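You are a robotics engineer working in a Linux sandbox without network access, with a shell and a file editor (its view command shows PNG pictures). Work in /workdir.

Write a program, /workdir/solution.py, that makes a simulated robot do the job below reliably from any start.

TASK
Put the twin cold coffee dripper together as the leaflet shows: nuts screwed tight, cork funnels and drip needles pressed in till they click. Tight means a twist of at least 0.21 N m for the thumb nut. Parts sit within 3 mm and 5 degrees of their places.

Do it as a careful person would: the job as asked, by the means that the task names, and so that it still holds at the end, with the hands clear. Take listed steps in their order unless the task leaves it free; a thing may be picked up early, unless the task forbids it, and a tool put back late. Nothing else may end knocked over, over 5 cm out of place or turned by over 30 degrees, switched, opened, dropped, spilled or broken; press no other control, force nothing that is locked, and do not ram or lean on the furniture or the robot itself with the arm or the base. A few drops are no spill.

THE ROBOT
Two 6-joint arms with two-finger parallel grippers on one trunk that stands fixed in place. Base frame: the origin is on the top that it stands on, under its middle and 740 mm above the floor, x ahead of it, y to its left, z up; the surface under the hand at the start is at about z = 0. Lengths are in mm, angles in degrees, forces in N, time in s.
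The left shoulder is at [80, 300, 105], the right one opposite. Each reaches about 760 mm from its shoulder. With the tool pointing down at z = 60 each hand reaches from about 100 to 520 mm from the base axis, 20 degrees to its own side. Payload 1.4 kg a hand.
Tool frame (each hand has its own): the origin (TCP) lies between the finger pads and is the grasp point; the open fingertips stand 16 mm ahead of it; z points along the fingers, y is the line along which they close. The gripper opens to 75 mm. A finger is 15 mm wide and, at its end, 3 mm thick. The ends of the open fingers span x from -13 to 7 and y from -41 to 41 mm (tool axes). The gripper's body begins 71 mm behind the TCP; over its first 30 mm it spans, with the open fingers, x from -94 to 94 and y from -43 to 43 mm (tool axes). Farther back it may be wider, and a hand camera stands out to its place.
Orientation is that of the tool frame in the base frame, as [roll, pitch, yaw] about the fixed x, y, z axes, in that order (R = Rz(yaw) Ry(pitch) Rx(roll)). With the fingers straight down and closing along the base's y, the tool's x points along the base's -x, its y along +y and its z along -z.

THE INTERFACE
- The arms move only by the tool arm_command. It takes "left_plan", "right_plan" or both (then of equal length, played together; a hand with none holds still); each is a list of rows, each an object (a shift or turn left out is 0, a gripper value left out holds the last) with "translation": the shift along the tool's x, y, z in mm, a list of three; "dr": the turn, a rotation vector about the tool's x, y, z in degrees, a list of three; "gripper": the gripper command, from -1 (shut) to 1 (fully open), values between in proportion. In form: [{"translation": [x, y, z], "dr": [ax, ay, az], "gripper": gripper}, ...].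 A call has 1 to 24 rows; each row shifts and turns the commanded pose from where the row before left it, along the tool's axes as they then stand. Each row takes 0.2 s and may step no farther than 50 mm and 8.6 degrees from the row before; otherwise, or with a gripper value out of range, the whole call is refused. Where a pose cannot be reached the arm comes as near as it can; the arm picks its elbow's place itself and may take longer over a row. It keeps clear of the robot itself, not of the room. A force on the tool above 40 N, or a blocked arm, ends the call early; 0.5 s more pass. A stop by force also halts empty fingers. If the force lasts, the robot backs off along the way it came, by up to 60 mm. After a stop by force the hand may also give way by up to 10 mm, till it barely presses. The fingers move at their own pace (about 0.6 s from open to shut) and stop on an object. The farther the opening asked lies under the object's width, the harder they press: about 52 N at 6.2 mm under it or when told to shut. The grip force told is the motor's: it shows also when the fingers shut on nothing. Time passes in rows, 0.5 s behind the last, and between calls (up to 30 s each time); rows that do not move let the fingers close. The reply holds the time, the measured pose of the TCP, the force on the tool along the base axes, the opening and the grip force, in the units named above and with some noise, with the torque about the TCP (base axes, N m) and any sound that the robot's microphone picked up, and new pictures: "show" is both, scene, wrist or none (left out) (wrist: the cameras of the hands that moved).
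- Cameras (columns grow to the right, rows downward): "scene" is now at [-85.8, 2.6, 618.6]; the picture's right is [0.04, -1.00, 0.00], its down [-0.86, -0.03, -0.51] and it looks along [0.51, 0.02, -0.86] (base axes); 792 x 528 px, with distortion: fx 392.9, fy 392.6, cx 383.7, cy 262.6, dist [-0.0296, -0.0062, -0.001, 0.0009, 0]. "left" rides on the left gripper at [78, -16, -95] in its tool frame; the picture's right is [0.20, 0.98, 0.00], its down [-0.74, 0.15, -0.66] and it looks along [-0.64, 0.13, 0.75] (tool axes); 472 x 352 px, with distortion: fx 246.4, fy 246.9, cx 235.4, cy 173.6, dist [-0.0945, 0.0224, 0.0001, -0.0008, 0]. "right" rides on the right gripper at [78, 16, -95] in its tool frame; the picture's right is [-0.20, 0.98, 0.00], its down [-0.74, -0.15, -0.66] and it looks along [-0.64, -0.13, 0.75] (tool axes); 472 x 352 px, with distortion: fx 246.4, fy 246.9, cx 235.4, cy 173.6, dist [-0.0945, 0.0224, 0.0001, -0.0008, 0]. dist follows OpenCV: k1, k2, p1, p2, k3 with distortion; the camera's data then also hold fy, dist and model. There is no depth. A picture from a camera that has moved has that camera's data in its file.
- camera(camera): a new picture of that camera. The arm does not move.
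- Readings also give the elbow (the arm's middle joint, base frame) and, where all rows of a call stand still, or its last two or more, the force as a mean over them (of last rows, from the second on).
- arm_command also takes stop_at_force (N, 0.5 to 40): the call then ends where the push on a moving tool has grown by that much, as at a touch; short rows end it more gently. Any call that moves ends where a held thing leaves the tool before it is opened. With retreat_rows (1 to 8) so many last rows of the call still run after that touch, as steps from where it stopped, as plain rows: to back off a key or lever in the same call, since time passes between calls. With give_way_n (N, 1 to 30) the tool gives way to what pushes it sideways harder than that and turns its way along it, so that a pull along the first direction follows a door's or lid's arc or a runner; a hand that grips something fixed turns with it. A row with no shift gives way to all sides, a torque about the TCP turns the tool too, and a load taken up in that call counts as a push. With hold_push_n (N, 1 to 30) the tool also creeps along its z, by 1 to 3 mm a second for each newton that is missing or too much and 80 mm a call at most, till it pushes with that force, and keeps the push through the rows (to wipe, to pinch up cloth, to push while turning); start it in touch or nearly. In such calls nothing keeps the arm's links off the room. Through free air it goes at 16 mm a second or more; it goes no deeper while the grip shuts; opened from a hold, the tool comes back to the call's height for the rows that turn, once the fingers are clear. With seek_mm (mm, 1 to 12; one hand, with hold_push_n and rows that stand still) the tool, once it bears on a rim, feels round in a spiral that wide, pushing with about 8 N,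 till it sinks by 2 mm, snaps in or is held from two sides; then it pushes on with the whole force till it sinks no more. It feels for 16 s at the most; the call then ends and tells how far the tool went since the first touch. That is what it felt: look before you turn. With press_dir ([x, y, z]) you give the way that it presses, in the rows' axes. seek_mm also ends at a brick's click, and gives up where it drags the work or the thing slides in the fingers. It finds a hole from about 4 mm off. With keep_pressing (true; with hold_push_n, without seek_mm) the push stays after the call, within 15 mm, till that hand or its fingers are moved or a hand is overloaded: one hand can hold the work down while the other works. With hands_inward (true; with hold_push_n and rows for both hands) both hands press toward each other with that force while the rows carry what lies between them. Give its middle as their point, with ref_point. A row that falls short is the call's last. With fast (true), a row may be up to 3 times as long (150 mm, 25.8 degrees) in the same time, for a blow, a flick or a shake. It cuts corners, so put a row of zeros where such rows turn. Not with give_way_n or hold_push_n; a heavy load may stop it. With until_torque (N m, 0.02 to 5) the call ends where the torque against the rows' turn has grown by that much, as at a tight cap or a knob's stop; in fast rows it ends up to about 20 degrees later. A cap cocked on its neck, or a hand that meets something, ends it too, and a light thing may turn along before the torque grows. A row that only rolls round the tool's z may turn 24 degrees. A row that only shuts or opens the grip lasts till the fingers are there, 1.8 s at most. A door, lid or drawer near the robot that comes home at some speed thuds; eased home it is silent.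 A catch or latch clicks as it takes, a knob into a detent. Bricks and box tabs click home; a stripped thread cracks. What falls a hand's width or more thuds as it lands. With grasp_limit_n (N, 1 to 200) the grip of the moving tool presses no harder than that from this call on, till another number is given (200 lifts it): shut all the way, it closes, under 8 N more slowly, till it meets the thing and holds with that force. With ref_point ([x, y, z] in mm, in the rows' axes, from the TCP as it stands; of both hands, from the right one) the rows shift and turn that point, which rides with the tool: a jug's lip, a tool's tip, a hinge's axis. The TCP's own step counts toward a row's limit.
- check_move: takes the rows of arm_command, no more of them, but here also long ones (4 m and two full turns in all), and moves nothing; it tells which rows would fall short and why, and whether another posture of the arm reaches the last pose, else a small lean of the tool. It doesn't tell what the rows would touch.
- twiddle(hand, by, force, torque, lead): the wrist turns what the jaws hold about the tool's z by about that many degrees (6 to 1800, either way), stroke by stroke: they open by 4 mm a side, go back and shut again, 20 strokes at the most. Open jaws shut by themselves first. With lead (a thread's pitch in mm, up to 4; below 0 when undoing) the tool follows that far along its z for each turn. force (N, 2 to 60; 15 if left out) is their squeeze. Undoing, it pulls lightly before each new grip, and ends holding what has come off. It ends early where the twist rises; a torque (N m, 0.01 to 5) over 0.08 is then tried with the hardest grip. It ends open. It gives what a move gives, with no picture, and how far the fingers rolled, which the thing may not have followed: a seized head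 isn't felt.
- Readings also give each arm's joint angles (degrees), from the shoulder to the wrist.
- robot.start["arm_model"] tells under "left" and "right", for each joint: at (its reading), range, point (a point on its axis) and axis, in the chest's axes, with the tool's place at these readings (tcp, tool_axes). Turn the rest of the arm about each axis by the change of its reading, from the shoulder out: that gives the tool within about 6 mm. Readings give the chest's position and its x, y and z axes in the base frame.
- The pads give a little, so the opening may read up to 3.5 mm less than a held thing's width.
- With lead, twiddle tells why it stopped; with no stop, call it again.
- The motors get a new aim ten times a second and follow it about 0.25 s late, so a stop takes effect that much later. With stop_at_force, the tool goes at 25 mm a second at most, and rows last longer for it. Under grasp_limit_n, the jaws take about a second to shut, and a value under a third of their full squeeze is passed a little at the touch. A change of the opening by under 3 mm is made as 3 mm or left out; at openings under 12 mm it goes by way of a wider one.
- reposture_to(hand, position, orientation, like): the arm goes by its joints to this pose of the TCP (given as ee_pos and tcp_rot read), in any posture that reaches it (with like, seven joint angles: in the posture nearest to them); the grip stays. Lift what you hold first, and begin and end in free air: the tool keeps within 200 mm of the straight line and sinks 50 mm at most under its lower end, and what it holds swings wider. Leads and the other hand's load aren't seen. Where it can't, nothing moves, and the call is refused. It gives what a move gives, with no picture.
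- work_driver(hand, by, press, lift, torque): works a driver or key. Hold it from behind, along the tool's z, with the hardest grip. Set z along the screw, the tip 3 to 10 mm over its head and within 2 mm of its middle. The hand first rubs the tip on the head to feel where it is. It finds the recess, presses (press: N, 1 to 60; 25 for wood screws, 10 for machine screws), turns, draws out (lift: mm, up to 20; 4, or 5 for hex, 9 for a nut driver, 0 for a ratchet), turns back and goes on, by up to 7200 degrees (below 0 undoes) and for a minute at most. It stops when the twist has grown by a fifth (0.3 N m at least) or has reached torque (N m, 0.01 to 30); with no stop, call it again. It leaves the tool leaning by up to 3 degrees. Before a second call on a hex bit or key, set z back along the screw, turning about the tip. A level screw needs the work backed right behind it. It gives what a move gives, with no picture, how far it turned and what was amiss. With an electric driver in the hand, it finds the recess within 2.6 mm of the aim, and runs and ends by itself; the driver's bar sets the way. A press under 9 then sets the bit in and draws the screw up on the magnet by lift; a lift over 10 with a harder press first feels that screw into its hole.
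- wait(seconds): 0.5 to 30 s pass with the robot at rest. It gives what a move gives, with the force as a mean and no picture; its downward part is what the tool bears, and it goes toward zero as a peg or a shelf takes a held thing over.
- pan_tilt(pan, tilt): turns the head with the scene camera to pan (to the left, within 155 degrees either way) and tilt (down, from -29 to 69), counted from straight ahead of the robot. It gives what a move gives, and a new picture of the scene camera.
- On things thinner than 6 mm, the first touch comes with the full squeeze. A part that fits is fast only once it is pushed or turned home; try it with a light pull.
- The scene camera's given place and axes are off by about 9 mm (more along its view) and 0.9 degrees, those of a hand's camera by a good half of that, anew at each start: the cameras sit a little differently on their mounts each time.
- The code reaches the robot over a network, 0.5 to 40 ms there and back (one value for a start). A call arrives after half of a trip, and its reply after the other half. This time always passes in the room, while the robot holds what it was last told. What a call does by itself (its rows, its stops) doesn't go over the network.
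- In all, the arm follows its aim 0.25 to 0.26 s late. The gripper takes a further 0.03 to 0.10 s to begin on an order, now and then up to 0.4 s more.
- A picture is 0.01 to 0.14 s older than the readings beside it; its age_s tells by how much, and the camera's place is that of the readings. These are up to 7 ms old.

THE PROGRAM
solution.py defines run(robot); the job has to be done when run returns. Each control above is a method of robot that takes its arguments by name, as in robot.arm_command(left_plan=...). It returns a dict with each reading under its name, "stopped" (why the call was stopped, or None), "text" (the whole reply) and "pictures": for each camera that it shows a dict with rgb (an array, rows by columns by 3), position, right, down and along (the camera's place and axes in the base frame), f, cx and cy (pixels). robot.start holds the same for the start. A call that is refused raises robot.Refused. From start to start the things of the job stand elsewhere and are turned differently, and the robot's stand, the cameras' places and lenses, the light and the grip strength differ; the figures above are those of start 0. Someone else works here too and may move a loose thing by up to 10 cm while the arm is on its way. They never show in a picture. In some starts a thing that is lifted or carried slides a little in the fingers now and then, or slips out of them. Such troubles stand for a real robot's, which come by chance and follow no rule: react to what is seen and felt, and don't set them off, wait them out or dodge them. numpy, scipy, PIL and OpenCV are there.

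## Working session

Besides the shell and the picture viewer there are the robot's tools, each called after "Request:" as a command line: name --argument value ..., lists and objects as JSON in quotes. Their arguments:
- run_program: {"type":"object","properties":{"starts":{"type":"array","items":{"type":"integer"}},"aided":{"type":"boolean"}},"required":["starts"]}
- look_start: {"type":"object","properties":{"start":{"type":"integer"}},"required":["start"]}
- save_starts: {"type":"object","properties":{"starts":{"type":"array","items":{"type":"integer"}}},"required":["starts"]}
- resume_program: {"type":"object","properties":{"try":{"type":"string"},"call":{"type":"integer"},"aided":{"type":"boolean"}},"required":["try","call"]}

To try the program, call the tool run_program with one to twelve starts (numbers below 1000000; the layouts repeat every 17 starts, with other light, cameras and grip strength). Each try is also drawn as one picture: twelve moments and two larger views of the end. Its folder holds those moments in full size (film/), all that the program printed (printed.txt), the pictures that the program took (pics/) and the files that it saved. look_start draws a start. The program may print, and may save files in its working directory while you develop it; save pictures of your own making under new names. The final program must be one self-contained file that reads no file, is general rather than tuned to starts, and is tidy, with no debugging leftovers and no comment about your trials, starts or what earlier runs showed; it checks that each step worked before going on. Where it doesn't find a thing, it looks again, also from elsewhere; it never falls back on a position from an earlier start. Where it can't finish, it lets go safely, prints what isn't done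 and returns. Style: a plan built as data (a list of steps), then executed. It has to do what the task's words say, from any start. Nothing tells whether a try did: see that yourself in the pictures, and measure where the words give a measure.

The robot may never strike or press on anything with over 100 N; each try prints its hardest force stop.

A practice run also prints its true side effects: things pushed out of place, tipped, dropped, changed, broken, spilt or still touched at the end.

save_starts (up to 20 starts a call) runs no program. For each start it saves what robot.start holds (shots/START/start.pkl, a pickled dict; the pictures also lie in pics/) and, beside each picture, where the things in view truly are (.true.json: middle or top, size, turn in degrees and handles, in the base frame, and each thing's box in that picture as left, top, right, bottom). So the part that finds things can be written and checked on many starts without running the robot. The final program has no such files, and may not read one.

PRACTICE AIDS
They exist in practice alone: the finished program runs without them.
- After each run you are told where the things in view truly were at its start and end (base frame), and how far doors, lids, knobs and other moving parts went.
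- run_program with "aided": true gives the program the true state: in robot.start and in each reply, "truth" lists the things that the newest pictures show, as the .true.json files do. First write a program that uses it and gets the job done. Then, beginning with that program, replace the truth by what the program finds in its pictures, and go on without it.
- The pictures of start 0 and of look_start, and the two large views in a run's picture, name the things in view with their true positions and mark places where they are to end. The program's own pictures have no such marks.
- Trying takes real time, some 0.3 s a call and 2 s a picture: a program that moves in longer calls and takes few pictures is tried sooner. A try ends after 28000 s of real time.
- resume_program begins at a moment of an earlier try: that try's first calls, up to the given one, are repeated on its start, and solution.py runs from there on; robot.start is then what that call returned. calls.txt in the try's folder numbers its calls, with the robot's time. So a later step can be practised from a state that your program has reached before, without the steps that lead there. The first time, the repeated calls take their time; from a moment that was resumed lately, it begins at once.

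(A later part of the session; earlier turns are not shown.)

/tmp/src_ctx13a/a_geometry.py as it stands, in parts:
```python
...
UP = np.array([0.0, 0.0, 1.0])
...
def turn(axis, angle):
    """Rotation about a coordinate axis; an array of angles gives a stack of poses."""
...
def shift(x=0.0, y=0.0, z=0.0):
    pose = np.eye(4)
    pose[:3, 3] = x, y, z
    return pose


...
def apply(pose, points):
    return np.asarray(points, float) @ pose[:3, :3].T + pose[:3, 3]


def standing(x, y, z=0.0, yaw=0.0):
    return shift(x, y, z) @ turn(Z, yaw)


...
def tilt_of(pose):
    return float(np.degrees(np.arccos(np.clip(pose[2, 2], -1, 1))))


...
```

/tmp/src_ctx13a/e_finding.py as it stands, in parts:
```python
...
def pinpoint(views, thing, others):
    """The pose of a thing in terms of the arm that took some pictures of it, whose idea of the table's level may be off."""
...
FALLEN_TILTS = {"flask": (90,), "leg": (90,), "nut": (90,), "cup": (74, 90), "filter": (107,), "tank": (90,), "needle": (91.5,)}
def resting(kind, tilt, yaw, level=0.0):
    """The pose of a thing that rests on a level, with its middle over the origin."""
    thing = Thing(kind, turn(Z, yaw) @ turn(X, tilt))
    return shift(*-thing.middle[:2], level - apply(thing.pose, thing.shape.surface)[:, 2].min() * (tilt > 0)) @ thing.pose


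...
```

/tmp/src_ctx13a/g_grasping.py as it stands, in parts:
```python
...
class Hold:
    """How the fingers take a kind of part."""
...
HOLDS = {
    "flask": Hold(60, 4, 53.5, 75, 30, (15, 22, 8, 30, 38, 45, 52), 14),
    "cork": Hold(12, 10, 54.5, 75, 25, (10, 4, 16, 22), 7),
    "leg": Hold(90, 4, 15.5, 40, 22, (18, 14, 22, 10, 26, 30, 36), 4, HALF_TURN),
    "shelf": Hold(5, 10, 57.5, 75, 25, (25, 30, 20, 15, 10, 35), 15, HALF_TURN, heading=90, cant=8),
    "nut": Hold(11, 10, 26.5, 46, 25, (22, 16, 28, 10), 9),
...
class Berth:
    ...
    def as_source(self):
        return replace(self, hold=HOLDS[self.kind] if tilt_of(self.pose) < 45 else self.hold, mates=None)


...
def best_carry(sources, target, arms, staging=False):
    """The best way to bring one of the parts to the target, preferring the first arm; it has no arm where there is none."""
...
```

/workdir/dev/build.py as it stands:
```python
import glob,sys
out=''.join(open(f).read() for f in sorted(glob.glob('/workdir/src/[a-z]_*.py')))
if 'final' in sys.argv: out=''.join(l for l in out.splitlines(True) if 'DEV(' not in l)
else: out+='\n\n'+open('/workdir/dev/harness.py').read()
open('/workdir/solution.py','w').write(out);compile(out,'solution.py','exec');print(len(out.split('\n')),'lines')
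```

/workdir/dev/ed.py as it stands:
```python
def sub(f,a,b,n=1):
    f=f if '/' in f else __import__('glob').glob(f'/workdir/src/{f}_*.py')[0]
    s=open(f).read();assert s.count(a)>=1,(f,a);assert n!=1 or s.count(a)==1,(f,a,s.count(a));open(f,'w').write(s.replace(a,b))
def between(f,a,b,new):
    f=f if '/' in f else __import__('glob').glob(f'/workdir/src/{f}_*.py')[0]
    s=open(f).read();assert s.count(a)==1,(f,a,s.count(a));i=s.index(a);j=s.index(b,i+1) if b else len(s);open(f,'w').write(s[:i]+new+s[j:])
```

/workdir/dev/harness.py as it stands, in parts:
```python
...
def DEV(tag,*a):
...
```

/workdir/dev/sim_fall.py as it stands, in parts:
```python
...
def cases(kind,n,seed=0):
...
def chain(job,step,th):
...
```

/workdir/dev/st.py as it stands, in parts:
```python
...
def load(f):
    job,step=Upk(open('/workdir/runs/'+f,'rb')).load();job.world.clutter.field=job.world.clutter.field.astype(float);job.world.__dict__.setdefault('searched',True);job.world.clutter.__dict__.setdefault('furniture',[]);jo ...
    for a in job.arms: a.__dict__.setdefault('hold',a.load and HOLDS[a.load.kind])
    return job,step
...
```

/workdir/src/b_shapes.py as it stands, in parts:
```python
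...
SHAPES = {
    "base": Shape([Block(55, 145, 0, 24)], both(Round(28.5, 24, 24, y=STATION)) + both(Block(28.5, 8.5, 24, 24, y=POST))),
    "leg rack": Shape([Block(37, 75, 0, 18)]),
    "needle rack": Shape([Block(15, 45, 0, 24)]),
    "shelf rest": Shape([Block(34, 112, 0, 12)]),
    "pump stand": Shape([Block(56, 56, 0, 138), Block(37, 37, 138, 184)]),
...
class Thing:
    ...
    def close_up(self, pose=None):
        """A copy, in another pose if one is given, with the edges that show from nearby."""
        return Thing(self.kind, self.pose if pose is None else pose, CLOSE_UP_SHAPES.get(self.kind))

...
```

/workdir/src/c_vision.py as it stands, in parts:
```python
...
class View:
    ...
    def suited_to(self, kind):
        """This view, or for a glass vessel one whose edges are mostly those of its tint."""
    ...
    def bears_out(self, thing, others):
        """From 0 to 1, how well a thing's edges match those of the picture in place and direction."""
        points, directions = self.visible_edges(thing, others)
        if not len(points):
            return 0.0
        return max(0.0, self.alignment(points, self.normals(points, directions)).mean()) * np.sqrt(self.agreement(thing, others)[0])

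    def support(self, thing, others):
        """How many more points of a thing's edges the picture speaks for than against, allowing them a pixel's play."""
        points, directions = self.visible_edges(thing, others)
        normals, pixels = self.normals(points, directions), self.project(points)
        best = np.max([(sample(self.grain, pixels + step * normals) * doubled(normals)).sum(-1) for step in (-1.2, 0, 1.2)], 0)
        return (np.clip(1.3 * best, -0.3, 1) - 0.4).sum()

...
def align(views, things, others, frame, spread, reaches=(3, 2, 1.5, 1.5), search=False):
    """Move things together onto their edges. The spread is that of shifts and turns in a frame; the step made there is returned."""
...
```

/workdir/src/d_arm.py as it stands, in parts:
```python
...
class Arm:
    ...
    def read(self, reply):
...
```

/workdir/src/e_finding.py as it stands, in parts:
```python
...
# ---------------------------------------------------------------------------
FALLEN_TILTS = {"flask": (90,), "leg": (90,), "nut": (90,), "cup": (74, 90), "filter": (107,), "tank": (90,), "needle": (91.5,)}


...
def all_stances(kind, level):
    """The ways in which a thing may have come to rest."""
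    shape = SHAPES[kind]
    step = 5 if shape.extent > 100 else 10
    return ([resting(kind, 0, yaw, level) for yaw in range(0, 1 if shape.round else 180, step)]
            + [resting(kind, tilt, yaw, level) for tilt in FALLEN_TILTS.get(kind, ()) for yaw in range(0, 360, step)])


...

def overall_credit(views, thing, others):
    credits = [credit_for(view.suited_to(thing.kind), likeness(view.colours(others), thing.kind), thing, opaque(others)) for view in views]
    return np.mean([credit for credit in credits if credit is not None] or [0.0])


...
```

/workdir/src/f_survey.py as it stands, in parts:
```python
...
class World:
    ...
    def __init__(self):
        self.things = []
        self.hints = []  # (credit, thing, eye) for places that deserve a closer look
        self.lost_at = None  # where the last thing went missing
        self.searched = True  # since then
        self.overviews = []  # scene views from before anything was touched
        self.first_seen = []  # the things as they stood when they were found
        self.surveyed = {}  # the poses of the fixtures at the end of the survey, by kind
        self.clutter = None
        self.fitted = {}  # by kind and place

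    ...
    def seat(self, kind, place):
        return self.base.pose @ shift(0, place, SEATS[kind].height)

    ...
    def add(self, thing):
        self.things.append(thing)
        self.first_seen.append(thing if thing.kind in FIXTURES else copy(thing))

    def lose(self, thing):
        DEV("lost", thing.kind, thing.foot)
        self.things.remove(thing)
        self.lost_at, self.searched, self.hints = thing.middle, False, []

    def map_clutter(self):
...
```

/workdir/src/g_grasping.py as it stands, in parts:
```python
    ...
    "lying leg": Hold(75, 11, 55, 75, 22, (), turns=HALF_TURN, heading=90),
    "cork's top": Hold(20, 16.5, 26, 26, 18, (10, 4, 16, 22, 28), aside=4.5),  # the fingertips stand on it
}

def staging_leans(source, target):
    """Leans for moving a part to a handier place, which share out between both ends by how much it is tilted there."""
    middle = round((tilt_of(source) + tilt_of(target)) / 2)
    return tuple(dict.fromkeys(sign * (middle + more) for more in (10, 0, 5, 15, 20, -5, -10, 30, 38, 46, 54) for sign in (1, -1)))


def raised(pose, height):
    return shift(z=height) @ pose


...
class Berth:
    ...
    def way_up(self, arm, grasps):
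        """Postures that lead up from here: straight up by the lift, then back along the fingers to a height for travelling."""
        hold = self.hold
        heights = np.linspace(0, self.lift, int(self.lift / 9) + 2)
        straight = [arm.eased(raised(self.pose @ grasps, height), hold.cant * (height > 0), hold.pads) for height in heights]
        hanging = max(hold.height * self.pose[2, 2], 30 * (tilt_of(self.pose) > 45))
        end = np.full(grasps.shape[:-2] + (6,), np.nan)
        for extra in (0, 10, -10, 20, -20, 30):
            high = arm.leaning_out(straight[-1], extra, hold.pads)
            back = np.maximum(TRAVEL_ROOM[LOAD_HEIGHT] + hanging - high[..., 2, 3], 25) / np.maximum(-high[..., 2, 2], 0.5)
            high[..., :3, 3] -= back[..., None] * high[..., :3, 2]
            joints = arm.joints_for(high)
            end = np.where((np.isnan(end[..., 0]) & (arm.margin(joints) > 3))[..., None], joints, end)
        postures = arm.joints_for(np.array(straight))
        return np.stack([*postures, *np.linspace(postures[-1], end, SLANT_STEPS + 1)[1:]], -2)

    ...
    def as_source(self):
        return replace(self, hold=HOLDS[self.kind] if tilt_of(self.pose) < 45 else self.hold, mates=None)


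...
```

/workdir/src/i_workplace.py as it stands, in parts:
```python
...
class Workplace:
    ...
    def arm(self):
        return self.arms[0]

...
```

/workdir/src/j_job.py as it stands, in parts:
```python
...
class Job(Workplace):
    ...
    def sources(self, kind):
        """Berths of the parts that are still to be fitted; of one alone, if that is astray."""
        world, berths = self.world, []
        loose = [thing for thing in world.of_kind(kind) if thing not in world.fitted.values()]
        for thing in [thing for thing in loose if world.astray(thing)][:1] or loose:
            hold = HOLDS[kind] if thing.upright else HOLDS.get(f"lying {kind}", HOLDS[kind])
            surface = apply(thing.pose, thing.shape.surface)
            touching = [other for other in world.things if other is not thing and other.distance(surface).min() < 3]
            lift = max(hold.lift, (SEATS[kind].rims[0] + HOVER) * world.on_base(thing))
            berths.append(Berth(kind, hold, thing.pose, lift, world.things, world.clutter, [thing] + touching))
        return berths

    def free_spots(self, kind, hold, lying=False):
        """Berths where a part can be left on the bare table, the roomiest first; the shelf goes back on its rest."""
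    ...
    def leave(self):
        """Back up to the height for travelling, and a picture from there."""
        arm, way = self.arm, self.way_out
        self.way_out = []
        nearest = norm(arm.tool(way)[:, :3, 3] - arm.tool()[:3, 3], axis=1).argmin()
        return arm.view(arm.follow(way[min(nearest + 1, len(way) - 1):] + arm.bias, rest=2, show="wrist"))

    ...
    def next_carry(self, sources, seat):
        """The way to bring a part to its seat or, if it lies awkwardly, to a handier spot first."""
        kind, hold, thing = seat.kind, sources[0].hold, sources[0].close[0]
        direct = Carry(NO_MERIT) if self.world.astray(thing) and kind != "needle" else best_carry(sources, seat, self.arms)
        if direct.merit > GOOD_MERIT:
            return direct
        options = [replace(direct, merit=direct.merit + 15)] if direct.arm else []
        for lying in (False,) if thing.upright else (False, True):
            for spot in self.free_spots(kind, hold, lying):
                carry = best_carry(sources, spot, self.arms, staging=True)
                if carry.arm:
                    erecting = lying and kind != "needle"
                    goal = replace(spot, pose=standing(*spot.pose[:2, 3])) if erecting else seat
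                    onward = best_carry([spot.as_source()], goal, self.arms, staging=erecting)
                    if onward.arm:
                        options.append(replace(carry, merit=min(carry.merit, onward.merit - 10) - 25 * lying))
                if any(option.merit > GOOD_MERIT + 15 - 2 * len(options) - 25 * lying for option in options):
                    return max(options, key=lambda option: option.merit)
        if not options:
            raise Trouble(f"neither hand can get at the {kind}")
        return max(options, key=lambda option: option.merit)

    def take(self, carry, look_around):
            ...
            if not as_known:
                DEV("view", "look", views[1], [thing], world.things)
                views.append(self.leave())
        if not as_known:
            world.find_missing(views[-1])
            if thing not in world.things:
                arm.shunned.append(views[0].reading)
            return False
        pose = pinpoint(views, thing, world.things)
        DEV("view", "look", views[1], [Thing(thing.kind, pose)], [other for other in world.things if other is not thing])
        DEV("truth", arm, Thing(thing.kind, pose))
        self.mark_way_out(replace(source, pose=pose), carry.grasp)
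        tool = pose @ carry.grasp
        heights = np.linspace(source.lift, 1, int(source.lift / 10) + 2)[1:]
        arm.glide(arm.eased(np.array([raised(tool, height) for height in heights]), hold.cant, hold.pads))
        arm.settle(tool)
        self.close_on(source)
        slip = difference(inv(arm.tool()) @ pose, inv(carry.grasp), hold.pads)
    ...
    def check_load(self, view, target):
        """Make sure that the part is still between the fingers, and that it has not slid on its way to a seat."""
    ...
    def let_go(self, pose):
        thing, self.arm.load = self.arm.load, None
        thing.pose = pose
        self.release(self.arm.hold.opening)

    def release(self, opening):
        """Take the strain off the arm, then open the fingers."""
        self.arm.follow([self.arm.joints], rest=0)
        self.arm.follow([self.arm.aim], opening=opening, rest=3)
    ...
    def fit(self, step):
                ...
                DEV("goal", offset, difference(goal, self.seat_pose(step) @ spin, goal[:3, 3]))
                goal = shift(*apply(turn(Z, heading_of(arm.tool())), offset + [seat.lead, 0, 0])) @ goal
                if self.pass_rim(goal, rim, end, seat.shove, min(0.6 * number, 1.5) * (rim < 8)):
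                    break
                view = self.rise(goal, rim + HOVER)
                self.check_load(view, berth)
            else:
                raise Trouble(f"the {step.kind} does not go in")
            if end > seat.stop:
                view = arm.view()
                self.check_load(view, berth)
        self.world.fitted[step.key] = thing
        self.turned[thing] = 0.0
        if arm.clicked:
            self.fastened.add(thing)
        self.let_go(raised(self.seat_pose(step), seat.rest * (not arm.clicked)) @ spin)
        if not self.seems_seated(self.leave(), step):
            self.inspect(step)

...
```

```bash
cd /workdir; cat src/d*; cat dev/sim_fall.py
```

```text
# ---------------------------------------------------------------------------
# The arms
# ---------------------------------------------------------------------------
class Trouble(Exception):
    """A step did not go as planned."""


class DeadEnd(Trouble):
    """A step cannot be done, and trying it again would not help."""


FULL_OPENING = 75.0
JOINT_LEVER = np.radians([450, 450, 400, 260, 200, 100])  # mm that the hand moves for a degree
JOINT_FLEX = np.array([0, 0.06, 0.04, 0.7, 0.7, 0])  # degrees per N m that the motors do not see
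TRAVEL_POSTURE = np.array([0.0, -30.0, 90.0, 78.0, 0.0, 0.0])

# The left hand's camera and fingers in its tool frame; the right hand is their mirror image.
CAMERA_MOUNT = shift(77.85, -16.15, -95.2)
CAMERA_MOUNT[:3, :3] = Rotation.from_matrix([[0.2028, -0.7388, -0.6426], [0.9792, 0.1535, 0.1326], [0, -0.6561, 0.7546]]).as_matrix()
FINGER_HULL = np.array([[5.5, 0, 16.5], [5.5, 3, 16.5], [5.7, 7.7, -12], [6, 25, -52], [6, 25, -74], [-60, 25, -64],
                        [-60, 3, -46], [-8.5, 3, 12.5], [-8.5, 0, 12.5], [-60, 0, -46], [-60, 0, -64], [6, 0, -64]])
FINGER_OUTLINES = {
    -1: [[(5.4, -2.8, 16.15), (5.7, -7.65, -11.8), (5.85, -25.2, -54.2), (6.1, -25, -62.1), (-59.7, -24.8, -62.4)],
         [(5.4, -2.8, 16.15), (3.8, -0.3, 17.5), (-9.3, 0.3, 10.6), (-60, -3.1, -46.2)]],
    1: [[(4.5, 0.3, 15.85), (5.2, 3, 16.2), (5.5, 7.7, -11.5), (4.9, 23.8, -48.5), (3.5, 25.4, -73.85)],
        [(4.5, 0.3, 15.85), (-6.7, -0.4, 13.7), (-52.1, 2, -37.55)],
        [(6.7, -34.7, -64.4), (7.15, -22.8, -64.4)], [(-2.2, -35.5, -64.3), (-20, -35.3, -63.9)]],
}
LINK_BALLS = {
    1: [(0, 0, z, 46) for z in (0, 40, 80, 125, 170, 215, 264)],
    2: [(-40, 0, 40, 44)] + [(-60, 0, z, 36) for z in (85, 125, 165, 205)],
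    3: [(0, 0, 0, 42), (0, 0, 40, 42)],
    5: [(0, 0, 0, 42), (0, 0, 40, 40)],
}
HAND_BALLS = [(x, y, -82, 21) for x in (-76, -44, -12) for y in (-26, 0, 26)]


def polyline(corners, spacing):
    return np.vstack([segment(a, b, spacing) for a, b in zip(corners, corners[1:])])


@dataclass(eq=False)
class Fingers:
    """The outline of a hand's own fingers, as a thing that edges can be fitted to."""
    lines: np.ndarray
    pose: np.ndarray
    foot = np.zeros(3)

    def edges(self, eye, spacing):
        return apply(self.pose, self.lines[:, :3]), self.lines[:, 3:] @ self.pose[:3, :3].T


class Arm:
    """One arm: where its hand truly is, given what the motors read, and how to move it."""

    # Joint offsets, shift and tilt of the arm's foot, joint flex beyond the usual, shift of the hand.
    ERROR_SPREAD = np.array([0.5, 0.5, 0.5, 4, 4, 4, 8, 8, 5, 0.4, 0.4, 0.4, 0.04, 0.04, 0.3, 0.3, 3, 3, 3])

    def __init__(self, robot, name):
        self.robot, self.name, self.side = robot, name, SIDES[name]
        self.mount = np.diag([1.0, self.side, 1.0, 1.0]) @ CAMERA_MOUNT @ np.diag([self.side, 1.0, 1.0, 1.0])
        self.errors = np.zeros(len(self.ERROR_SPREAD))
        self.load = None
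        self.hold = None  # how the load is held
        self.grip = None  # pose of the load in the tool frame
        self.bias = np.zeros(6)  # by how much the aim has to lead for the joints to arrive
        self.clicked = False
        self.shunned = []  # postures at which something went wrong
        self.read(robot.start)
        self.aim = self.joints

    # -- where the hand is --------------------------------------------------

    def read(self, reply):
        tool = shift(*reply[f"{self.name}_ee_pos"])
        tool[:3, :3] = Rotation.from_euler("xyz", reply[f"{self.name}_tcp_rot"], degrees=True).as_matrix()
        self.joints = inverse_kinematics(tool, self.side, slack=np.inf)
        self.opening = reply[f"{self.name}_grip_width"]
        self.twist = reply[f"{self.name}_moment"][Z]
        self.reply = reply
        self.clicked |= "snap" in str(reply.get("heard"))
        if self.load:
            self.load.pose = self.tool() @ self.grip
        return reply

    def footing(self):
        return nudge(self.errors[6:12], np.array([LINKS[0][0, 3], self.side * ARM_SPACING, 0]))

    def camera(self, joints):
        return self.tool(joints) @ self.mount

    def misreading(self, joints):
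        """By how much the joints truly stand beyond their readings."""
        return self.errors[:6] + (JOINT_FLEX + np.r_[0, self.errors[12:16], 0]) * weight_torques(joints)

    def links(self, joints):
        footing = self.footing()
        links = [footing @ pose for pose in link_poses(joints + self.misreading(joints), self.side)]
        return links[:6] + [links[6] @ shift(*self.errors[16:])]

    def tool(self, joints=None):
        return self.links(self.joints if joints is None else joints)[-1]

    def joints_for(self, tool):
        joints = inverse_kinematics(inv(self.footing()) @ tool @ shift(*-self.errors[16:]), self.side)
        return joints - self.misreading(joints - self.misreading(joints))

    def margin(self, joints):
        """Degrees left to the nearest joint limit, also for the elbow as it truly stands: stretched, it spoils the readings."""
        elbow = inverse_kinematics(self.tool(joints), self.side)[..., 2]
        return np.minimum(joint_margin(joints), np.nan_to_num(elbow, nan=-99.0) - JOINT_RANGE[2, 0])

    def leaning_out(self, tools, angles, pivot):
        """Tool poses turned about a point of the tool, so that the fingers point further away from the arm's foot."""
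        wrist = (tools @ inv(WRIST_TO_TCP))[..., :3, 3]
        outward = turn(Z, np.degrees(np.arctan2(wrist[..., 1] - self.side * ARM_SPACING, wrist[..., 0] - LINKS[0][0, 3])))
        about = tools @ shift(*pivot)
        about[..., :3, :3] = (outward @ turn(Y, -angles) @ inv(outward) @ about)[..., :3, :3]
        return about @ inv(shift(*pivot))

    def eased(self, tools, most, pivot):
        """Tool poses leaning out by as much as keeps the wrist off its stop."""
        excess = np.nan_to_num(self.joints_for(tools)[..., 3]) - (JOINT_RANGE[3, 1] - 3)
        return self.leaning_out(tools, np.clip(excess, 0, most), pivot)

    def jacobian(self, joints, point):
        """For a degree of each joint, the shift (mm) of a point of the tool and the tool's turn (degrees)."""
        *links, tool = self.links(joints)
        axes = np.stack([link[..., :3, axis] for link, axis in zip(links, JOINT_AXES)], -2)
        levers = np.stack([(tool @ shift(*point) - link)[..., :3, 3] for link in links], -2)
        return np.concatenate([np.radians(np.cross(axes, levers)), axes], -1)

    def give(self, joints, point):
        """By how much the joints' aim has to lead for a point of the tool to press down with one newton."""
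        return -np.degrees(self.jacobian(joints, point)[..., 2]) * (1 / JOINT_STIFFNESS + JOINT_FLEX / 1000)

    def softness(self, joints, point):
        """By how many mm the TCP's aim leads for each newton with which a point of the tool presses down."""
        return norm((self.give(joints, point)[..., None] * self.jacobian(joints, np.zeros(3))[..., :3]).sum(-2), axis=-1)

    def finger_points(self, corners, sign, opening):
        return (np.asarray(corners, float) + [0, sign * opening / 2, 0]) * [1, self.side, 1]

    def body_balls(self):
        """Balls (x, y, z, radius) that cover the whole arm as it stands."""
        links, hand = self.links(self.joints), self.hand_balls(self.opening)
        parts = [(links[link], np.array(balls, float)) for link, balls in LINK_BALLS.items()] + [(links[6], hand[hand[:, 3] > 0])]
        parts.append((links[6], np.array([(x, y, z, 30) for x, z in ((-5, -8), (-20, -45)) for y in (-35, 35)], float)))
        parts.append((links[0], np.array([(0, 0, 25, 44), (8, 0, 65, 48)], float)))
        return np.vstack([np.c_[apply(pose, balls[:, :3]), balls[:, 3]] for pose, balls in parts])

    def hand_balls(self, opening):
        """Balls (x, y, z, radius) in the tool frame that cover the gripper and its camera."""
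        outline = np.vstack([FINGER_HULL, polyline([*FINGER_HULL, FINGER_HULL[0]], 7)[:, :3]])
        fingers = np.vstack([self.finger_points(outline * [1, sign, 1], sign, opening) for sign in (1, -1)])
        stalk = np.linspace(self.mount[:3, 3], [0, 0, -110], 5)
        return np.vstack([np.c_[fingers, np.zeros(len(fingers))], HAND_BALLS, np.c_[stalk, [16, 9, 9, 9, 9]]])

    # -- pictures -------------------------------------------------------------

    def view(self, reply=None):
        """The hand camera's picture, from the given reply or newly taken, with the fingers masked."""
        reply = reply or self.robot.camera(camera=self.name)
        view = View(reply["pictures"][self.name], self)
        view.pose = self.mount
        for sign in (1, -1):
            view.mask_hull(self.finger_points(FINGER_HULL * [1, sign, 1], sign, self.opening), 2)
        view.mask_hull(np.array([(x, y, z) for x in (-70, 7) for y in (-60, 60) for z in (-70, -74)], float), 3)
        view.screen = (shift(x=-8) @ self.mount)[X]
        view.reading, view.pose = self.joints, self.camera(self.joints)
        return view

    def find_camera_mount(self, reply):
        """Fit the camera's place on the hand to the outline of the open fingers; tells whether that worked."""
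        lines = np.vstack([polyline(self.finger_points(corners, sign, self.opening), 2.0)
                           for sign, outlines in FINGER_OUTLINES.items() for corners in outlines])
        view, fingers = View(reply["pictures"][self.name]), Fingers(lines, np.eye(4))
        view.pose = self.mount
        align([view], [fingers], [], self.mount, [5, 5, 5, 0.4, 0.4, 0.4], (4, 3, 2, 2, 1.5, 1.5), search=True)
        found = view.agreement(fingers, [])[0] > 0.75
        if found:
            self.mount = inv(fingers.pose) @ self.mount
        return found

    # -- moving ---------------------------------------------------------------

    def follow(self, waypoints, opening=None, rest=1, pace=1.0, **options):
        """Send the joints' aim through the waypoints. Returns the last reply."""
        aims = [self.aim]
        for waypoint in within_range(waypoints):
            start, count = aims[-1], 1
            while not fits_rows(link_poses(np.linspace(start, waypoint, count + 1), self.side)[-1], pace):
                count += 1 + count // 8
            aims += list(np.linspace(start, waypoint, count + 1)[1:])
        return self.send(aims[1:] + [aims[-1]] * rest, {} if opening is None else {0: opening}, **options)

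    def send(self, aims, openings, show="none", **options):
        """Send one row for each aim of the joints; openings maps the number of a row to the opening asked from there on."""
        aims = within_range(aims)
        poses = link_poses(np.array([self.aim, *aims]), self.side)[-1]
        steps = inv(poses[:-1]) @ poses[1:]
        rows = [{"translation": step[:3, 3].tolist(), "dr": spin.tolist()} for step, spin in zip(steps, rotation_vector(steps))]
        for number, opening in openings.items():
            rows[number]["gripper"] = float(np.clip(2 * opening / FULL_OPENING - 1, -1, 1))
        for first in range(0, len(rows), 24):
            last = min(first + 24, len(rows))
            reply = self.command(rows[first:last], show=show if last == len(rows) else "none", **options)
            self.aim = aims[last - 1]
        return reply

    def command(self, rows, **options):
        try:
            reply = self.read(self.robot.arm_command(**{f"{self.name}_plan": rows}, **options))
        except self.robot.Refused as refusal:
            raise Trouble(f"the {self.name} arm refused to move: {refusal}") from refusal
        if "out of reach" in reply["text"]:
            self.shunned.append(self.joints)
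            raise Trouble(f"the {self.name} arm fell short")
        if reply["stopped"]:
            raise Trouble(f"the {self.name} arm was {reply['stopped']}")
        return reply

    def resync(self, joints=None):
        """Give the arm an absolute aim, which rows alone cannot."""
        joints = self.joints if joints is None else joints
        pose = link_poses(joints, self.side)[-1]
        angles = Rotation.from_matrix(pose[:3, :3]).as_euler("xyz", degrees=True)
        try:
            self.read(self.robot.reposture_to(hand=self.name, position=pose[:3, 3].tolist(), orientation=angles.tolist(),
                                              like=self.reply[f"{self.name}_joint angles"]))
            self.aim = joints
        except self.robot.Refused:
            self.aim = self.joints

    def glide(self, tools, rest=0, **options):
        """Move through nearby tool poses, one row each."""
        joints = self.joints_for(np.array(tools))
        if joint_margin(joints).min() < -3:
            raise Trouble(f"the {self.name} arm does not reach there")
        return self.follow(joints + self.bias, rest=rest, **options)

    def learn_bias(self, tool, gain):
        self.bias = np.clip(self.bias + gain * (self.joints_for(tool) - self.joints), -3, 3)

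    def settle(self, tool, tolerance=1.5):
        """Creep up on a tool pose in free air."""
        for most in (22, 9, 9):  # at first the joints' friction alone may hold the hand up
            error = self.tool()[:3, 3] - tool[:3, 3]
            DEV("settle", error, self.reply[f"{self.name}_contact_force"])
            if norm(error / [1, 1, 1.5]) < tolerance:
                return
            if error[2] > most:
                self.shunned.append(self.joints)
                raise Trouble(f"the {self.name} hand has come down on something")
            self.learn_bias(tool, 0.8)
            self.glide([tool])


class Head:
    """The scene camera on its mast."""

    ERROR_SPREAD = np.array([6, 6, 8, 0.5, 0.5, 0.5])  # shift and tilt of the camera on its mount

    def __init__(self, robot, arms):
        self.robot, self.arms = robot, arms
        self.errors = np.zeros(6)

    def camera(self, told):
        return told @ nudge(self.errors)

    def view(self, reply):
        view = View(reply["pictures"]["scene"], self)
        view.pose = self.camera(view.reading)
        for arm in self.arms:
            view.mask_balls(arm.body_balls() + [0, 0, 0, 8])
        return view

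    def look(self, pan, tilt=55.0):
        return self.view(self.robot.pan_tilt(pan=float(np.clip(pan, -80, 80)), tilt=tilt))


def within_range(joints):
    if np.isnan(joints).any():
        raise Trouble("the arm is too short for that")
    return np.clip(joints, JOINT_RANGE[:, 0] + 0.3, JOINT_RANGE[:, 1] - 0.3)


def fits_rows(poses, pace):
    steps = inv(poses[:-1]) @ poses[1:]
    return norm(steps[:, :3, 3], axis=1).max() <= 45 * pace and norm(rotation_vector(steps), axis=1).max() <= 8 * pace


# ---------------------------------------------------------------------------
# Keeping clear of things
# ---------------------------------------------------------------------------
ROBOT_BODY = [Thing("mast", standing(-40, 0), Shape([Round(52, 0, 700)]))] + [
    Thing("arm foot", standing(60, side * ARM_SPACING), Shape([Round(50, 0, 130), Block(36, 100, 0, 6)])) for side in (1, -1)]
KEEP_OUT = [Thing("mast", standing(-20, 0), Shape([Round(60, 0, 700)]))] + [  # the body as the robot guards it
    Thing("arm foot", standing(66, side * ARM_SPACING), Shape([Round(56, 0, 110), Block(40, 115, 0, 55)])) for side in (1, -1)]
PARKED = {side: np.array([135.0 * side, 20.0, 55.0, 75.0, 0.0, 0.0]) for side in (1, -1)}
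PARKED_ARMS = {side: Thing("upper arm", link_poses(PARKED[side], side)[1], Shape([Round(48, 0, 290)])) for side in (1, -1)}
SELF_GAP = 12.0  # the robot refuses to come nearer than this to its own upper arm
CLOSE_BONUS = 8.0
THINGS, BODY, CLUTTER, HAND_HEIGHT, LOAD_HEIGHT = range(5)  # the gaps that a Clearance tells
TRAVEL_ROOM = np.array([28.0, 22.0, 28.0, 112.0, 112.0])  # high enough to pass over any loose part


def gaps(points, radii, obstacles):
    """For each of a stack of point sets, the smallest gap to the obstacles, up to 60 mm."""
    gap = np.full(len(points), 60.0)
    for thing in obstacles:
        near = thing.near(points, 60 + radii)
        if near.any():
            distance = np.full(near.shape, np.inf)
            distance[near] = thing.distance(points[near])
            gap = np.minimum(gap, (distance - radii).min(1))
    return gap


class Clearance:
    """Tells how far an arm in given postures, with what it carries, stays from everything else.

    The hand is meant to come close to the things in `close`, so its gaps to those count for more.
    The cargo, given as points in the tool frame, is not checked against its mates.
    """

    def __init__(self, arm, obstacles, clutter, opening, cargo=None, close=(), mates=()):
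        self.arm, self.clutter, self.close, self.mates = arm, [clutter], list(close), mates
        self.obstacles = [thing for thing in obstacles if thing not in close and thing is not arm.load] + clutter.furniture
        self.hand, self.cargo = arm.hand_balls(opening), cargo

    def __call__(self, joints):
        flat = np.reshape(joints, (-1, 6))
        usable = joint_margin(flat) > -1
        found = np.full((len(flat), len(TRAVEL_ROOM)), -999.0)
        if usable.any():
            found[usable] = self.smallest_gaps(self.arm.links(flat[usable]))
        for posture in self.arm.shunned:
            found[:, BODY] = np.fmin(found[:, BODY], travel(flat, posture) / 2 - 15)
        return found.reshape(np.shape(joints)[:-1] + found.shape[1:])

    def smallest_gaps(self, links):
        def carried(*parts):
            points = [balls[:, :3] @ links[link][:, :3, :3].transpose(0, 2, 1) + links[link][:, None, :3, 3] for link, balls in parts]
            return np.concatenate(points, 1), np.concatenate([balls[:, 3] for link, balls in parts])

        def lowest(points, radii):
            return (points[..., 2] - radii).min(1)

        limbs = [(link, np.array(balls, float)) for link, balls in LINK_BALLS.items()]
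        held = [] if self.cargo is None else [(6, np.c_[self.cargo, np.zeros(len(self.cargo))])]
        arm, hand, front = carried((1, limbs[0][1][2:]), *limbs[1:]), carried((6, self.hand)), carried((6, self.hand), *held)
        things = [gaps(*hand, self.obstacles), gaps(*hand, self.close) + CLOSE_BONUS, gaps(*arm, self.obstacles + self.close)]
        if held:
            things.append(gaps(*carried(*held), [thing for thing in self.obstacles + self.close if thing not in self.mates]))
        along, offset = links[1][:, None, :3, 2], front[0] - links[1][:, None, :3, 3]
        beside = offset - along * np.clip((offset * along).sum(-1, keepdims=True), 0, LINKS[2][2, 3])
        body = KEEP_OUT + [PARKED_ARMS[-self.arm.side]]
        own = [(norm(beside, axis=-1) - front[1]).min(1) - LINK_BALLS[1][0][3] - SELF_GAP,
               gaps(*front, body), gaps(*carried(*limbs[1:]), body), gaps(*arm, KEEP_OUT[:1])]
        return np.c_[np.min(things, 0), np.min(own, 0), np.minimum(gaps(*front, self.clutter), gaps(*arm, self.clutter)),
                     np.minimum(lowest(*hand), lowest(*carried(*limbs[1:]))), lowest(*front)]


def travel(a, b):
    return norm((np.asarray(a) - b) * JOINT_LEVER, axis=-1)


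def find_route(start, goal, clearance, room=TRAVEL_ROOM):
    """Waypoints from one posture to another that keep room around the arm, less near both ends."""
    start_gaps, goal_gaps = clearance(np.array([start, goal])) - 1.5

    def roomy(path):
        near_ends = np.minimum(start_gaps + 0.12 * travel(path, start)[:, None], goal_gaps + 0.12 * travel(path, goal)[:, None])
        return (clearance(path) >= np.minimum(room, near_ends)).all()

    def free(a, b):
        path = np.linspace(a, b, int(travel(a, b) / 14) + 3)
        return all(roomy(path[k::3]) for k in range(3))

    if free(start, goal):
        return [goal]
    random = np.random.default_rng(0)
    raised = [np.r_[end[0], TRAVEL_POSTURE[1:]] for end in (start, goal)]
    vias = [end + share * (high - end) for share in (0.25, 0.5, 1.0) for end, high in zip((start, goal), raised)]
    vias[4:4] = [(start + goal) / 2 + share * ((raised[0] + raised[1]) - (start + goal)) / 2 for share in (0.3, 0.6)]
    trees = [[[start]], [[goal]]]
    for attempt in range(250):
        if attempt < len(vias):
            via = vias[attempt]
        else:
            ends = random.permutation([start, goal, *raised])
            via = ends[0] + random.uniform(0, 0.7) * (ends[1] - ends[0]) + random.normal(0, [12, 10, 10, 12, 10, 15])
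        if not roomy(via[None]):
            continue
        branches = []
        for tree in trees:
            nearest = sorted(tree, key=lambda branch: travel(branch[-1], via) + 40 * len(branch))[:3]
            branch = next((branch for branch in nearest if free(branch[-1], via)), None)
            if branch:
                tree.append(branch + [via])
                branches.append(branch)
        if len(branches) == 2:
            return (branches[0] + [via] + branches[1][::-1])[1:]
    if room[THINGS] > 15:
        return find_route(start, goal, clearance, room - 9)
    raise Trouble("there is no free way for the arm")
exec(open('/workdir/dev/st.py').read())
import re
def cases(kind,n,seed=0):
    rng=np.random.default_rng(seed);runs=[f'052_start{k}' for k in (27,28,29,31,32,33,34,35)]+['047_start18','047_start21','047_start22','047_start25']
    out=0
    while out<n:
        run=runs[rng.integers(len(runs))];L=[l for l in open(f'/workdir/runs/{run}/log.txt') if l.startswith('STEP fit') and f' {kind} ' in l]
        if not L: continue
        job,step=load(run+'/'+re.search(r'state_\d+.pkl',L[rng.integers(len(L))])[0]);w=job.world
        for a in job.arms: a.shunned=[]
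        loose=[t for t in w.of_kind(kind) if t not in w.fitted.values()]
        if job.arm.load or not loose or step.key in w.fitted: continue
        th=min(loose,key=lambda t:norm(t.foot-job.seat_pose(step)[:3,3]));w.things.remove(th)
        p=th.foot+(job.seat_pose(step)[:3,3]-th.foot)*max(0,rng.uniform(-1,1))+rng.normal(0,35,3);p[2]=0
        yaw=rng.uniform(0,360);new=Thing(kind,shift(*p)@resting(kind,FALLEN_TILTS[kind][0],yaw))
        gap=lambda t:min(o.distance(apply(t.pose,t.shape.surface)).min() for o in w.things+ROBOT_BODY+[w.clutter])
        if gap(new)<0.5: continue
        if kind in('flask','tank','nut'):
            d=np.cross(new.pose[:3,2],UP)
            for k in range(int(rng.uniform(0,60))):
                t=Thing(kind,shift(*2*d)@new.pose)
                if gap(t)<0.5: break
                new=t
        if new.foot[0]<40: continue
        w.things.append(new);out+=1
        yield run,job,step,new
def chain(job,step,th):
    hops=[]
    for hop in range(5):
        src,seat=job.sources(step.kind),job.seat_berth(step)
        try: c=job.next_carry(src,seat)
        except Trouble as e: return False,hops
        if c.arm is not job.arm: job.arms.reverse()
        hops.append((c.source.kind,round(c.merit)))
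        if c.target is seat: return True,hops
        c.source.close[0].pose=c.target.pose
    return False,hops
if __name__=='__main__':
  for kind in sys.argv[2:]:
    ok=[];t0=time.time()
    for run,job,step,th in cases(kind,int(sys.argv[1])):
        p=th.middle.round();near=sorted((round(o.distance(apply(th.pose,th.shape.surface)).min()),o.kind) for o in job.world.things+ROBOT_BODY if o is not th)[:2];t1=time.time()
        r,h=chain(job,step,th);ok.append(r)
        if not r: print(' ',run,p,near,h,round(time.time()-t1),flush=True)
    print(kind,np.mean(ok),round(time.time()-t0),flush=True)
```

```bash
cd /workdir; cp -r src /tmp/src_ctx14a; python3 - <<'E'
exec(open('/workdir/dev/ed.py').read())
# 1
sub('j','''            if end > seat.stop:
                view = arm.view()
                self.check_load(view, berth)
''','''            if end > seat.stop:
                view = arm.view()
''')
# 2
sub('g','''    "cork's top":''','''    "inverted flask": Hold(14, 4, 53.5, 75, 30, ()),
    "inverted cork": Hold(9, 12, 54.5, 75, 25, ()),
    "inverted nut": Hold(8, 12, 26.5, 46, 25, ()),
    "inverted cup": Hold(28, 4, 53.5, 75, 30, ()),
    "inverted tank": Hold(30, 4, 55.5, 75, 25, ()),
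    "inverted lid": Hold(9, 12, 54.5, 75, 25, ()),
    "cork's top":''')
between('g','def staging_leans','def raised','''def hold_for(kind, pose):
    stance = "" if tilt_of(pose) < 30 else "lying " if tilt_of(pose) < 150 else "inverted "
    return HOLDS.get(stance + kind, HOLDS[kind])


def staging_leans(source, target):
    """Leans for moving a part to a handier place, which share out between both ends by how much it is tilted there."""
    middle = round((tilt_of(source) + tilt_of(target)) / 2)
    flatter = np.array([10, 0, 5, 15, 20, -5, -10, 30, 38, 46, 54]) * (1 if middle < 110 else -1)
    return tuple(dict.fromkeys(sign * lean for lean in middle + flatter for sign in (1, -1)))


''')
sub('g','''        hanging = max(hold.height * self.pose[2, 2], 30 * (tilt_of(self.pose) > 45))
''','''        hanging = max(((hold.height * UP - SHAPES[self.kind].surface) @ self.pose[Z, :3]).max(), 30 * (tilt_of(self.pose) > 45))
''')
sub('g','''hold=HOLDS[self.kind] if tilt_of(self.pose) < 45 else self.hold, mates''','''hold=hold_for(self.kind, self.pose), mates''')
sub('j','''            hold = HOLDS[kind] if thing.upright else HOLDS.get(f"lying {kind}", HOLDS[kind])
            surface = apply(thing.pose, thing.shape.surface)
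''','''            hold, surface = hold_for(kind, thing.pose), apply(thing.pose, thing.shape.surface)
''')
sub('e','''FALLEN_TILTS = {"flask": (90,), "leg": (90,), "nut": (90,), "cup": (74, 90), "filter": (107,), "tank": (90,), "needle": (91.5,)}
''','''FALLEN_TILTS = {"flask": (90, 180), "cork": (78, 180), "leg": (90,), "nut": (90, 180), "cup": (74, 90, 180), "filter": (107,),
                "tank": (90, 180), "needle": (91.5,), "lid": (78, 180)}  # each kind is laid down at the first of its tilts
DISCS = ("cork", "lid")  # laid down on their edge, these tip over onto their foot
''')
sub('e','''            + [resting(kind, tilt, yaw, level) for tilt in FALLEN_TILTS.get(kind, ()) for yaw in range(0, 360, step)])''',
'''            + [resting(kind, tilt, yaw, level) for tilt in FALLEN_TILTS.get(kind, ()) for yaw in range(0, 360 if tilt < 180 else 1, step)])''')
sub('e','''def overall_credit(''','''def other_way_up(views, thing, others):
    """The pose of a standing thing turned over, if some pictures clearly speak for that; else None."""
    views, others, fits = [view.suited_to(thing.kind) for view in views], [other for other in others if other is not thing], []
    for pose in thing.pose, thing.pose @ shift(z=thing.shape.height) @ turn(X, 180):
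        trial = thing.close_up(pose)
        align(views, [trial], others, shift(*trial.middle), [3, 3, 1.2, 0, 0, 0], (4, 3, 2, 1.5), search=True)
        fits.append(np.sum([(view.support(trial, others), view.bears_out(trial, others)) for view in views], 0))
    DEV("way up", tilt_of(thing.pose), *fits)
    return trial.pose if (fits[1] > fits[0] * [1, 1.05] + [20, 0]).all() else None


def overall_credit(''')
sub('f','''        self.searched = True  # since then
''','''        self.searched = True  # since then
        self.lost_kinds = set()  # parts of these kinds may have landed on their heads
''')
sub('f','''        self.things.remove(thing)
        self.lost_at''','''        self.things.remove(thing)
        self.lost_kinds.add(thing.kind)
        self.lost_at''')
sub('j','''        pose = pinpoint(views, thing, world.things)
''','''        pose = other_way_up(views, thing, world.things) if thing.kind in world.lost_kinds & {*INVERTIBLE} and thing.on_end else None
        if pose is not None:
            thing.pose = pose
            self.leave()
            return False
        pose = pinpoint(views, thing, world.things)
''')
E
grep -n "def support" -A14 src/c*; grep -n "def bears_out" -A12 src/c*; grep -n "def tilt_of" -A4 src/a*
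```

```text
177:    def support(self, thing, others):
178-        """How many more points of a thing's edges the picture speaks for than against, allowing them a pixel's play."""
179-        points, directions = self.visible_edges(thing, others)
180-        normals, pixels = self.normals(points, directions), self.project(points)
181-        best = np.max([(sample(self.grain, pixels + step * normals) * doubled(normals)).sum(-1) for step in (-1.2, 0, 1.2)], 0)
182-        return (np.clip(1.3 * best, -0.3, 1) - 0.4).sum()
183-
184-    def rate(self, points, directions, frame, steps, blur):
185-        """How well edge points lie on the blurred edges of the picture after each of some steps for nudge() in a frame."""
186-        grain = cv2.GaussianBlur(self.grain * ((self.masked == 0) | (blur < 1.2))[..., None], (0, 0), blur)
187-        normals, local, rates = self.normals(points, directions), apply(inv(frame), points), []
188-        for some in np.array_split(steps, len(steps) // 200 + 1):
189-            turns = frame[:3, :3] @ Rotation.from_rotvec(some[:, 3:], degrees=True).as_matrix()
190-            moved = local @ turns.transpose(0, 2, 1) + apply(frame, some[:, :3])[:, None]
191-            rates.append(self.alignment(moved, normals, grain).sum(1))
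170:    def bears_out(self, thing, others):
171-        """From 0 to 1, how well a thing's edges match those of the picture in place and direction."""
172-        points, directions = self.visible_edges(thing, others)
173-        if not len(points):
174-            return 0.0
175-        return max(0.0, self.alignment(points, self.normals(points, directions)).mean()) * np.sqrt(self.agreement(thing, others)[0])
176-
177-    def support(self, thing, others):
178-        """How many more points of a thing's edges the picture speaks for than against, allowing them a pixel's play."""
179-        points, directions = self.visible_edges(thing, others)
180-        normals, pixels = self.normals(points, directions), self.project(points)
181-        best = np.max([(sample(self.grain, pixels + step * normals) * doubled(normals)).sum(-1) for step in (-1.2, 0, 1.2)], 0)
182-        return (np.clip(1.3 * best, -0.3, 1) - 0.4).sum()
72:def tilt_of(pose):
73-    return float(np.degrees(np.arccos(np.clip(pose[2, 2], -1, 1))))
74-
75-
76-def wrap(angle, period=360.0):
```

```bash
cd /workdir; python3 - <<'E'
exec(open('/workdir/dev/ed.py').read())
between('e','def other_way_up(','def overall_credit(','''def correct_way_up(views, thing, others):
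    """Take a thing that stands on one end to stand on the other, if some pictures clearly speak for that; tells whether they do."""
    if 180 not in FALLEN_TILTS.get(thing.kind, ()) or abs(thing.pose[Z, Z]) < 0.9:
        return False
    views, others, fits = [view.suited_to(thing.kind) for view in views], [other for other in others if other is not thing], []
    turned = thing.pose @ shift(z=thing.shape.height) @ turn(X, 180)
    for trial in thing.close_up(), thing.close_up(turned):
        align(views, [trial], others, shift(*trial.middle), [3, 3, 1.2, 0, 0, 0], (4, 3, 2, 1.5), search=True)
        fits.append(np.sum([(view.support(trial, others), view.bears_out(trial, others)) for view in views], 0))
    DEV("way up", tilt_of(thing.pose), *fits)
    if (fits[1] > fits[0] * [1, 1.05] + [20, 0]).all():
        thing.pose = turned
    return thing.pose is turned


''')
between('j','        pose = other_way_up(','        pose = pinpoint(','''        if thing.kind in world.lost_kinds and correct_way_up(views, thing, world.things):
            self.leave()
            return False
''')
between('j','        for lying in (False,) if thing.upright','                if any(option.merit','''        for lying in [False] * (tilt_of(thing.pose) < 150) + [True] * (not thing.upright):
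            for spot in self.free_spots(kind, hold, lying):
                carry = best_carry(sources, spot, self.arms, staging=True)
                if carry.arm:
                    erecting, stop = lying and kind != "needle", spot.as_source()
                    goal = replace(spot, hold=stop.hold, pose=standing(*spot.pose[:2, 3])) if erecting else seat
                    onward = best_carry([stop], goal, self.arms, staging=erecting)
                    if onward.arm:
                        options.append(replace(carry, merit=min(carry.merit, onward.merit - 10) - 25 * lying))
''')
sub('j','''        self.release(self.arm.hold.opening)

    def release''','''        self.release(self.arm.hold.opening)
        if thing.kind in DISCS and not thing.upright:
            self.world.lose(thing)

    def release''')
E
sed -i "s/job.__dict__.setdefault('slides',\[\]);/job.__dict__.setdefault('slides',[]);job.world.__dict__.setdefault('lost_kinds',set());/" dev/harness.py dev/st.py
sed -i 's/FALLEN_TILTS\[kind\]\[0\]/FALLEN_TILTS[kind][int(os.environ.get("T",0))]/; s/^        c.source.close\[0\].pose=c.target.pose/        th=c.source.close[0];th.pose=standing(*th.middle[:2]*0+c.target.pose[:2,3]) if th.kind in DISCS else c.target.pose/' dev/sim_fall.py
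python3 dev/build.py; export OMP_NUM_THREADS=1 OPENBLAS_NUM_THREADS=1; (T=-1 timeout 550 python3 dev/sim_fall.py 6 flask nut cup > /tmp/o1 2>&1 &) ; T=-1 timeout 550 python3 dev/sim_fall.py 6 cork lid tank > /tmp/o2 2>&1; sleep 20; cat /tmp/o1 /tmp/o2
```

```text
2588 lines
flask 1.0 96
  052_start35 [199. 235.   8.] [(41, 'shelf rest'), (90, 'arm foot')] [] 10
  052_start32 [187. 187.   8.] [(5, 'shelf rest'), (78, 'arm foot')] [] 1
  052_start35 [185. 305.   8.] [(62, 'arm foot'), (112, 'shelf rest')] [] 10
nut 0.5 56
  052_start35 [481. 226.  34.] [(29, 'base'), (55, 'leg rack')] [] 3
cup 0.8333333333333334 23
  052_start34 [ 405. -213.    8.] [(15, 'cup'), (24, 'base')] [] 1
cork 0.8333333333333334 36
lid 1.0 85
tank 1.0 65
```

```bash
cd /workdir; export OMP_NUM_THREADS=1 OPENBLAS_NUM_THREADS=1; cat > /tmp/nutflip.py <<'E'
import sys
A=sys.argv[1:];sys.argv=['x']
src=open('/workdir/dev/sim_fall.py').read().split("if __name__=='__main__':\n  for kind")[0]
exec(src)
h,d=map(float,A[:2])
HOLDS['inverted nut']=replace(HOLDS['inverted nut'],height=h,depth=d)
ok=[]
for run,job,step,th in cases('nut',10):
    p=th.middle.round();r,hops=chain(job,step,th);ok.append(r);print(run,p,r,hops,flush=True)
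print(A,np.mean(ok))
E
(T=-1 timeout 500 python3 /tmp/nutflip.py 6 12 > /tmp/o1 2>&1 &) ; T=-1 timeout 500 python3 /tmp/nutflip.py 8 12 > /tmp/o2 2>&1; sleep 15; cat /tmp/o1 /tmp/o2
```

```text
052_start35 [199. 235.   8.] False []
052_start34 [288. 232.   8.] True [('nut', 4), ('nut', 34), ('nut', 55)]
052_start27 [443. 174.   8.] True [('nut', -21), ('nut', 6), ('nut', 52)]
052_start32 [187. 187.   8.] False []
052_start32 [304. 472.   8.] True [('nut', 6), ('nut', 44), ('nut', 54)]
052_start35 [185. 305.   8.] False []
052_start32 [308. 468.   8.] True [('nut', 6), ('nut', 44), ('nut', 54)]
047_start21 [218. 228.   8.] True [('nut', -6), ('nut', 31), ('nut', 52)]
047_start21 [342. 140.   8.] True [('nut', -5), ('nut', 32), ('nut', 52)]
052_start31 [161. 319.   8.] False []
['6', '12'] 0.6
052_start35 [199. 235.   8.] False []
052_start34 [288. 232.   8.] True [('nut', 4), ('nut', 34), ('nut', 55)]
052_start27 [443. 174.   8.] True [('nut', -21), ('nut', 6), ('nut', 52)]
052_start32 [187. 187.   8.] False []
052_start32 [304. 472.   8.] True [('nut', 6), ('nut', 44), ('nut', 54)]
052_start35 [185. 305.   8.] False []
052_start32 [308. 468.   8.] True [('nut', 6), ('nut', 44), ('nut', 54)]
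047_start21 [218. 228.   8.] True [('nut', -7), ('nut', 31), ('nut', 52)]
047_start21 [342. 140.   8.] True [('nut', -5), ('nut', 32), ('nut', 52)]
052_start31 [161. 319.   8.] True [('nut', -78), ('nut', 34), ('nut', 55)]
['8', '12'] 0.7
```

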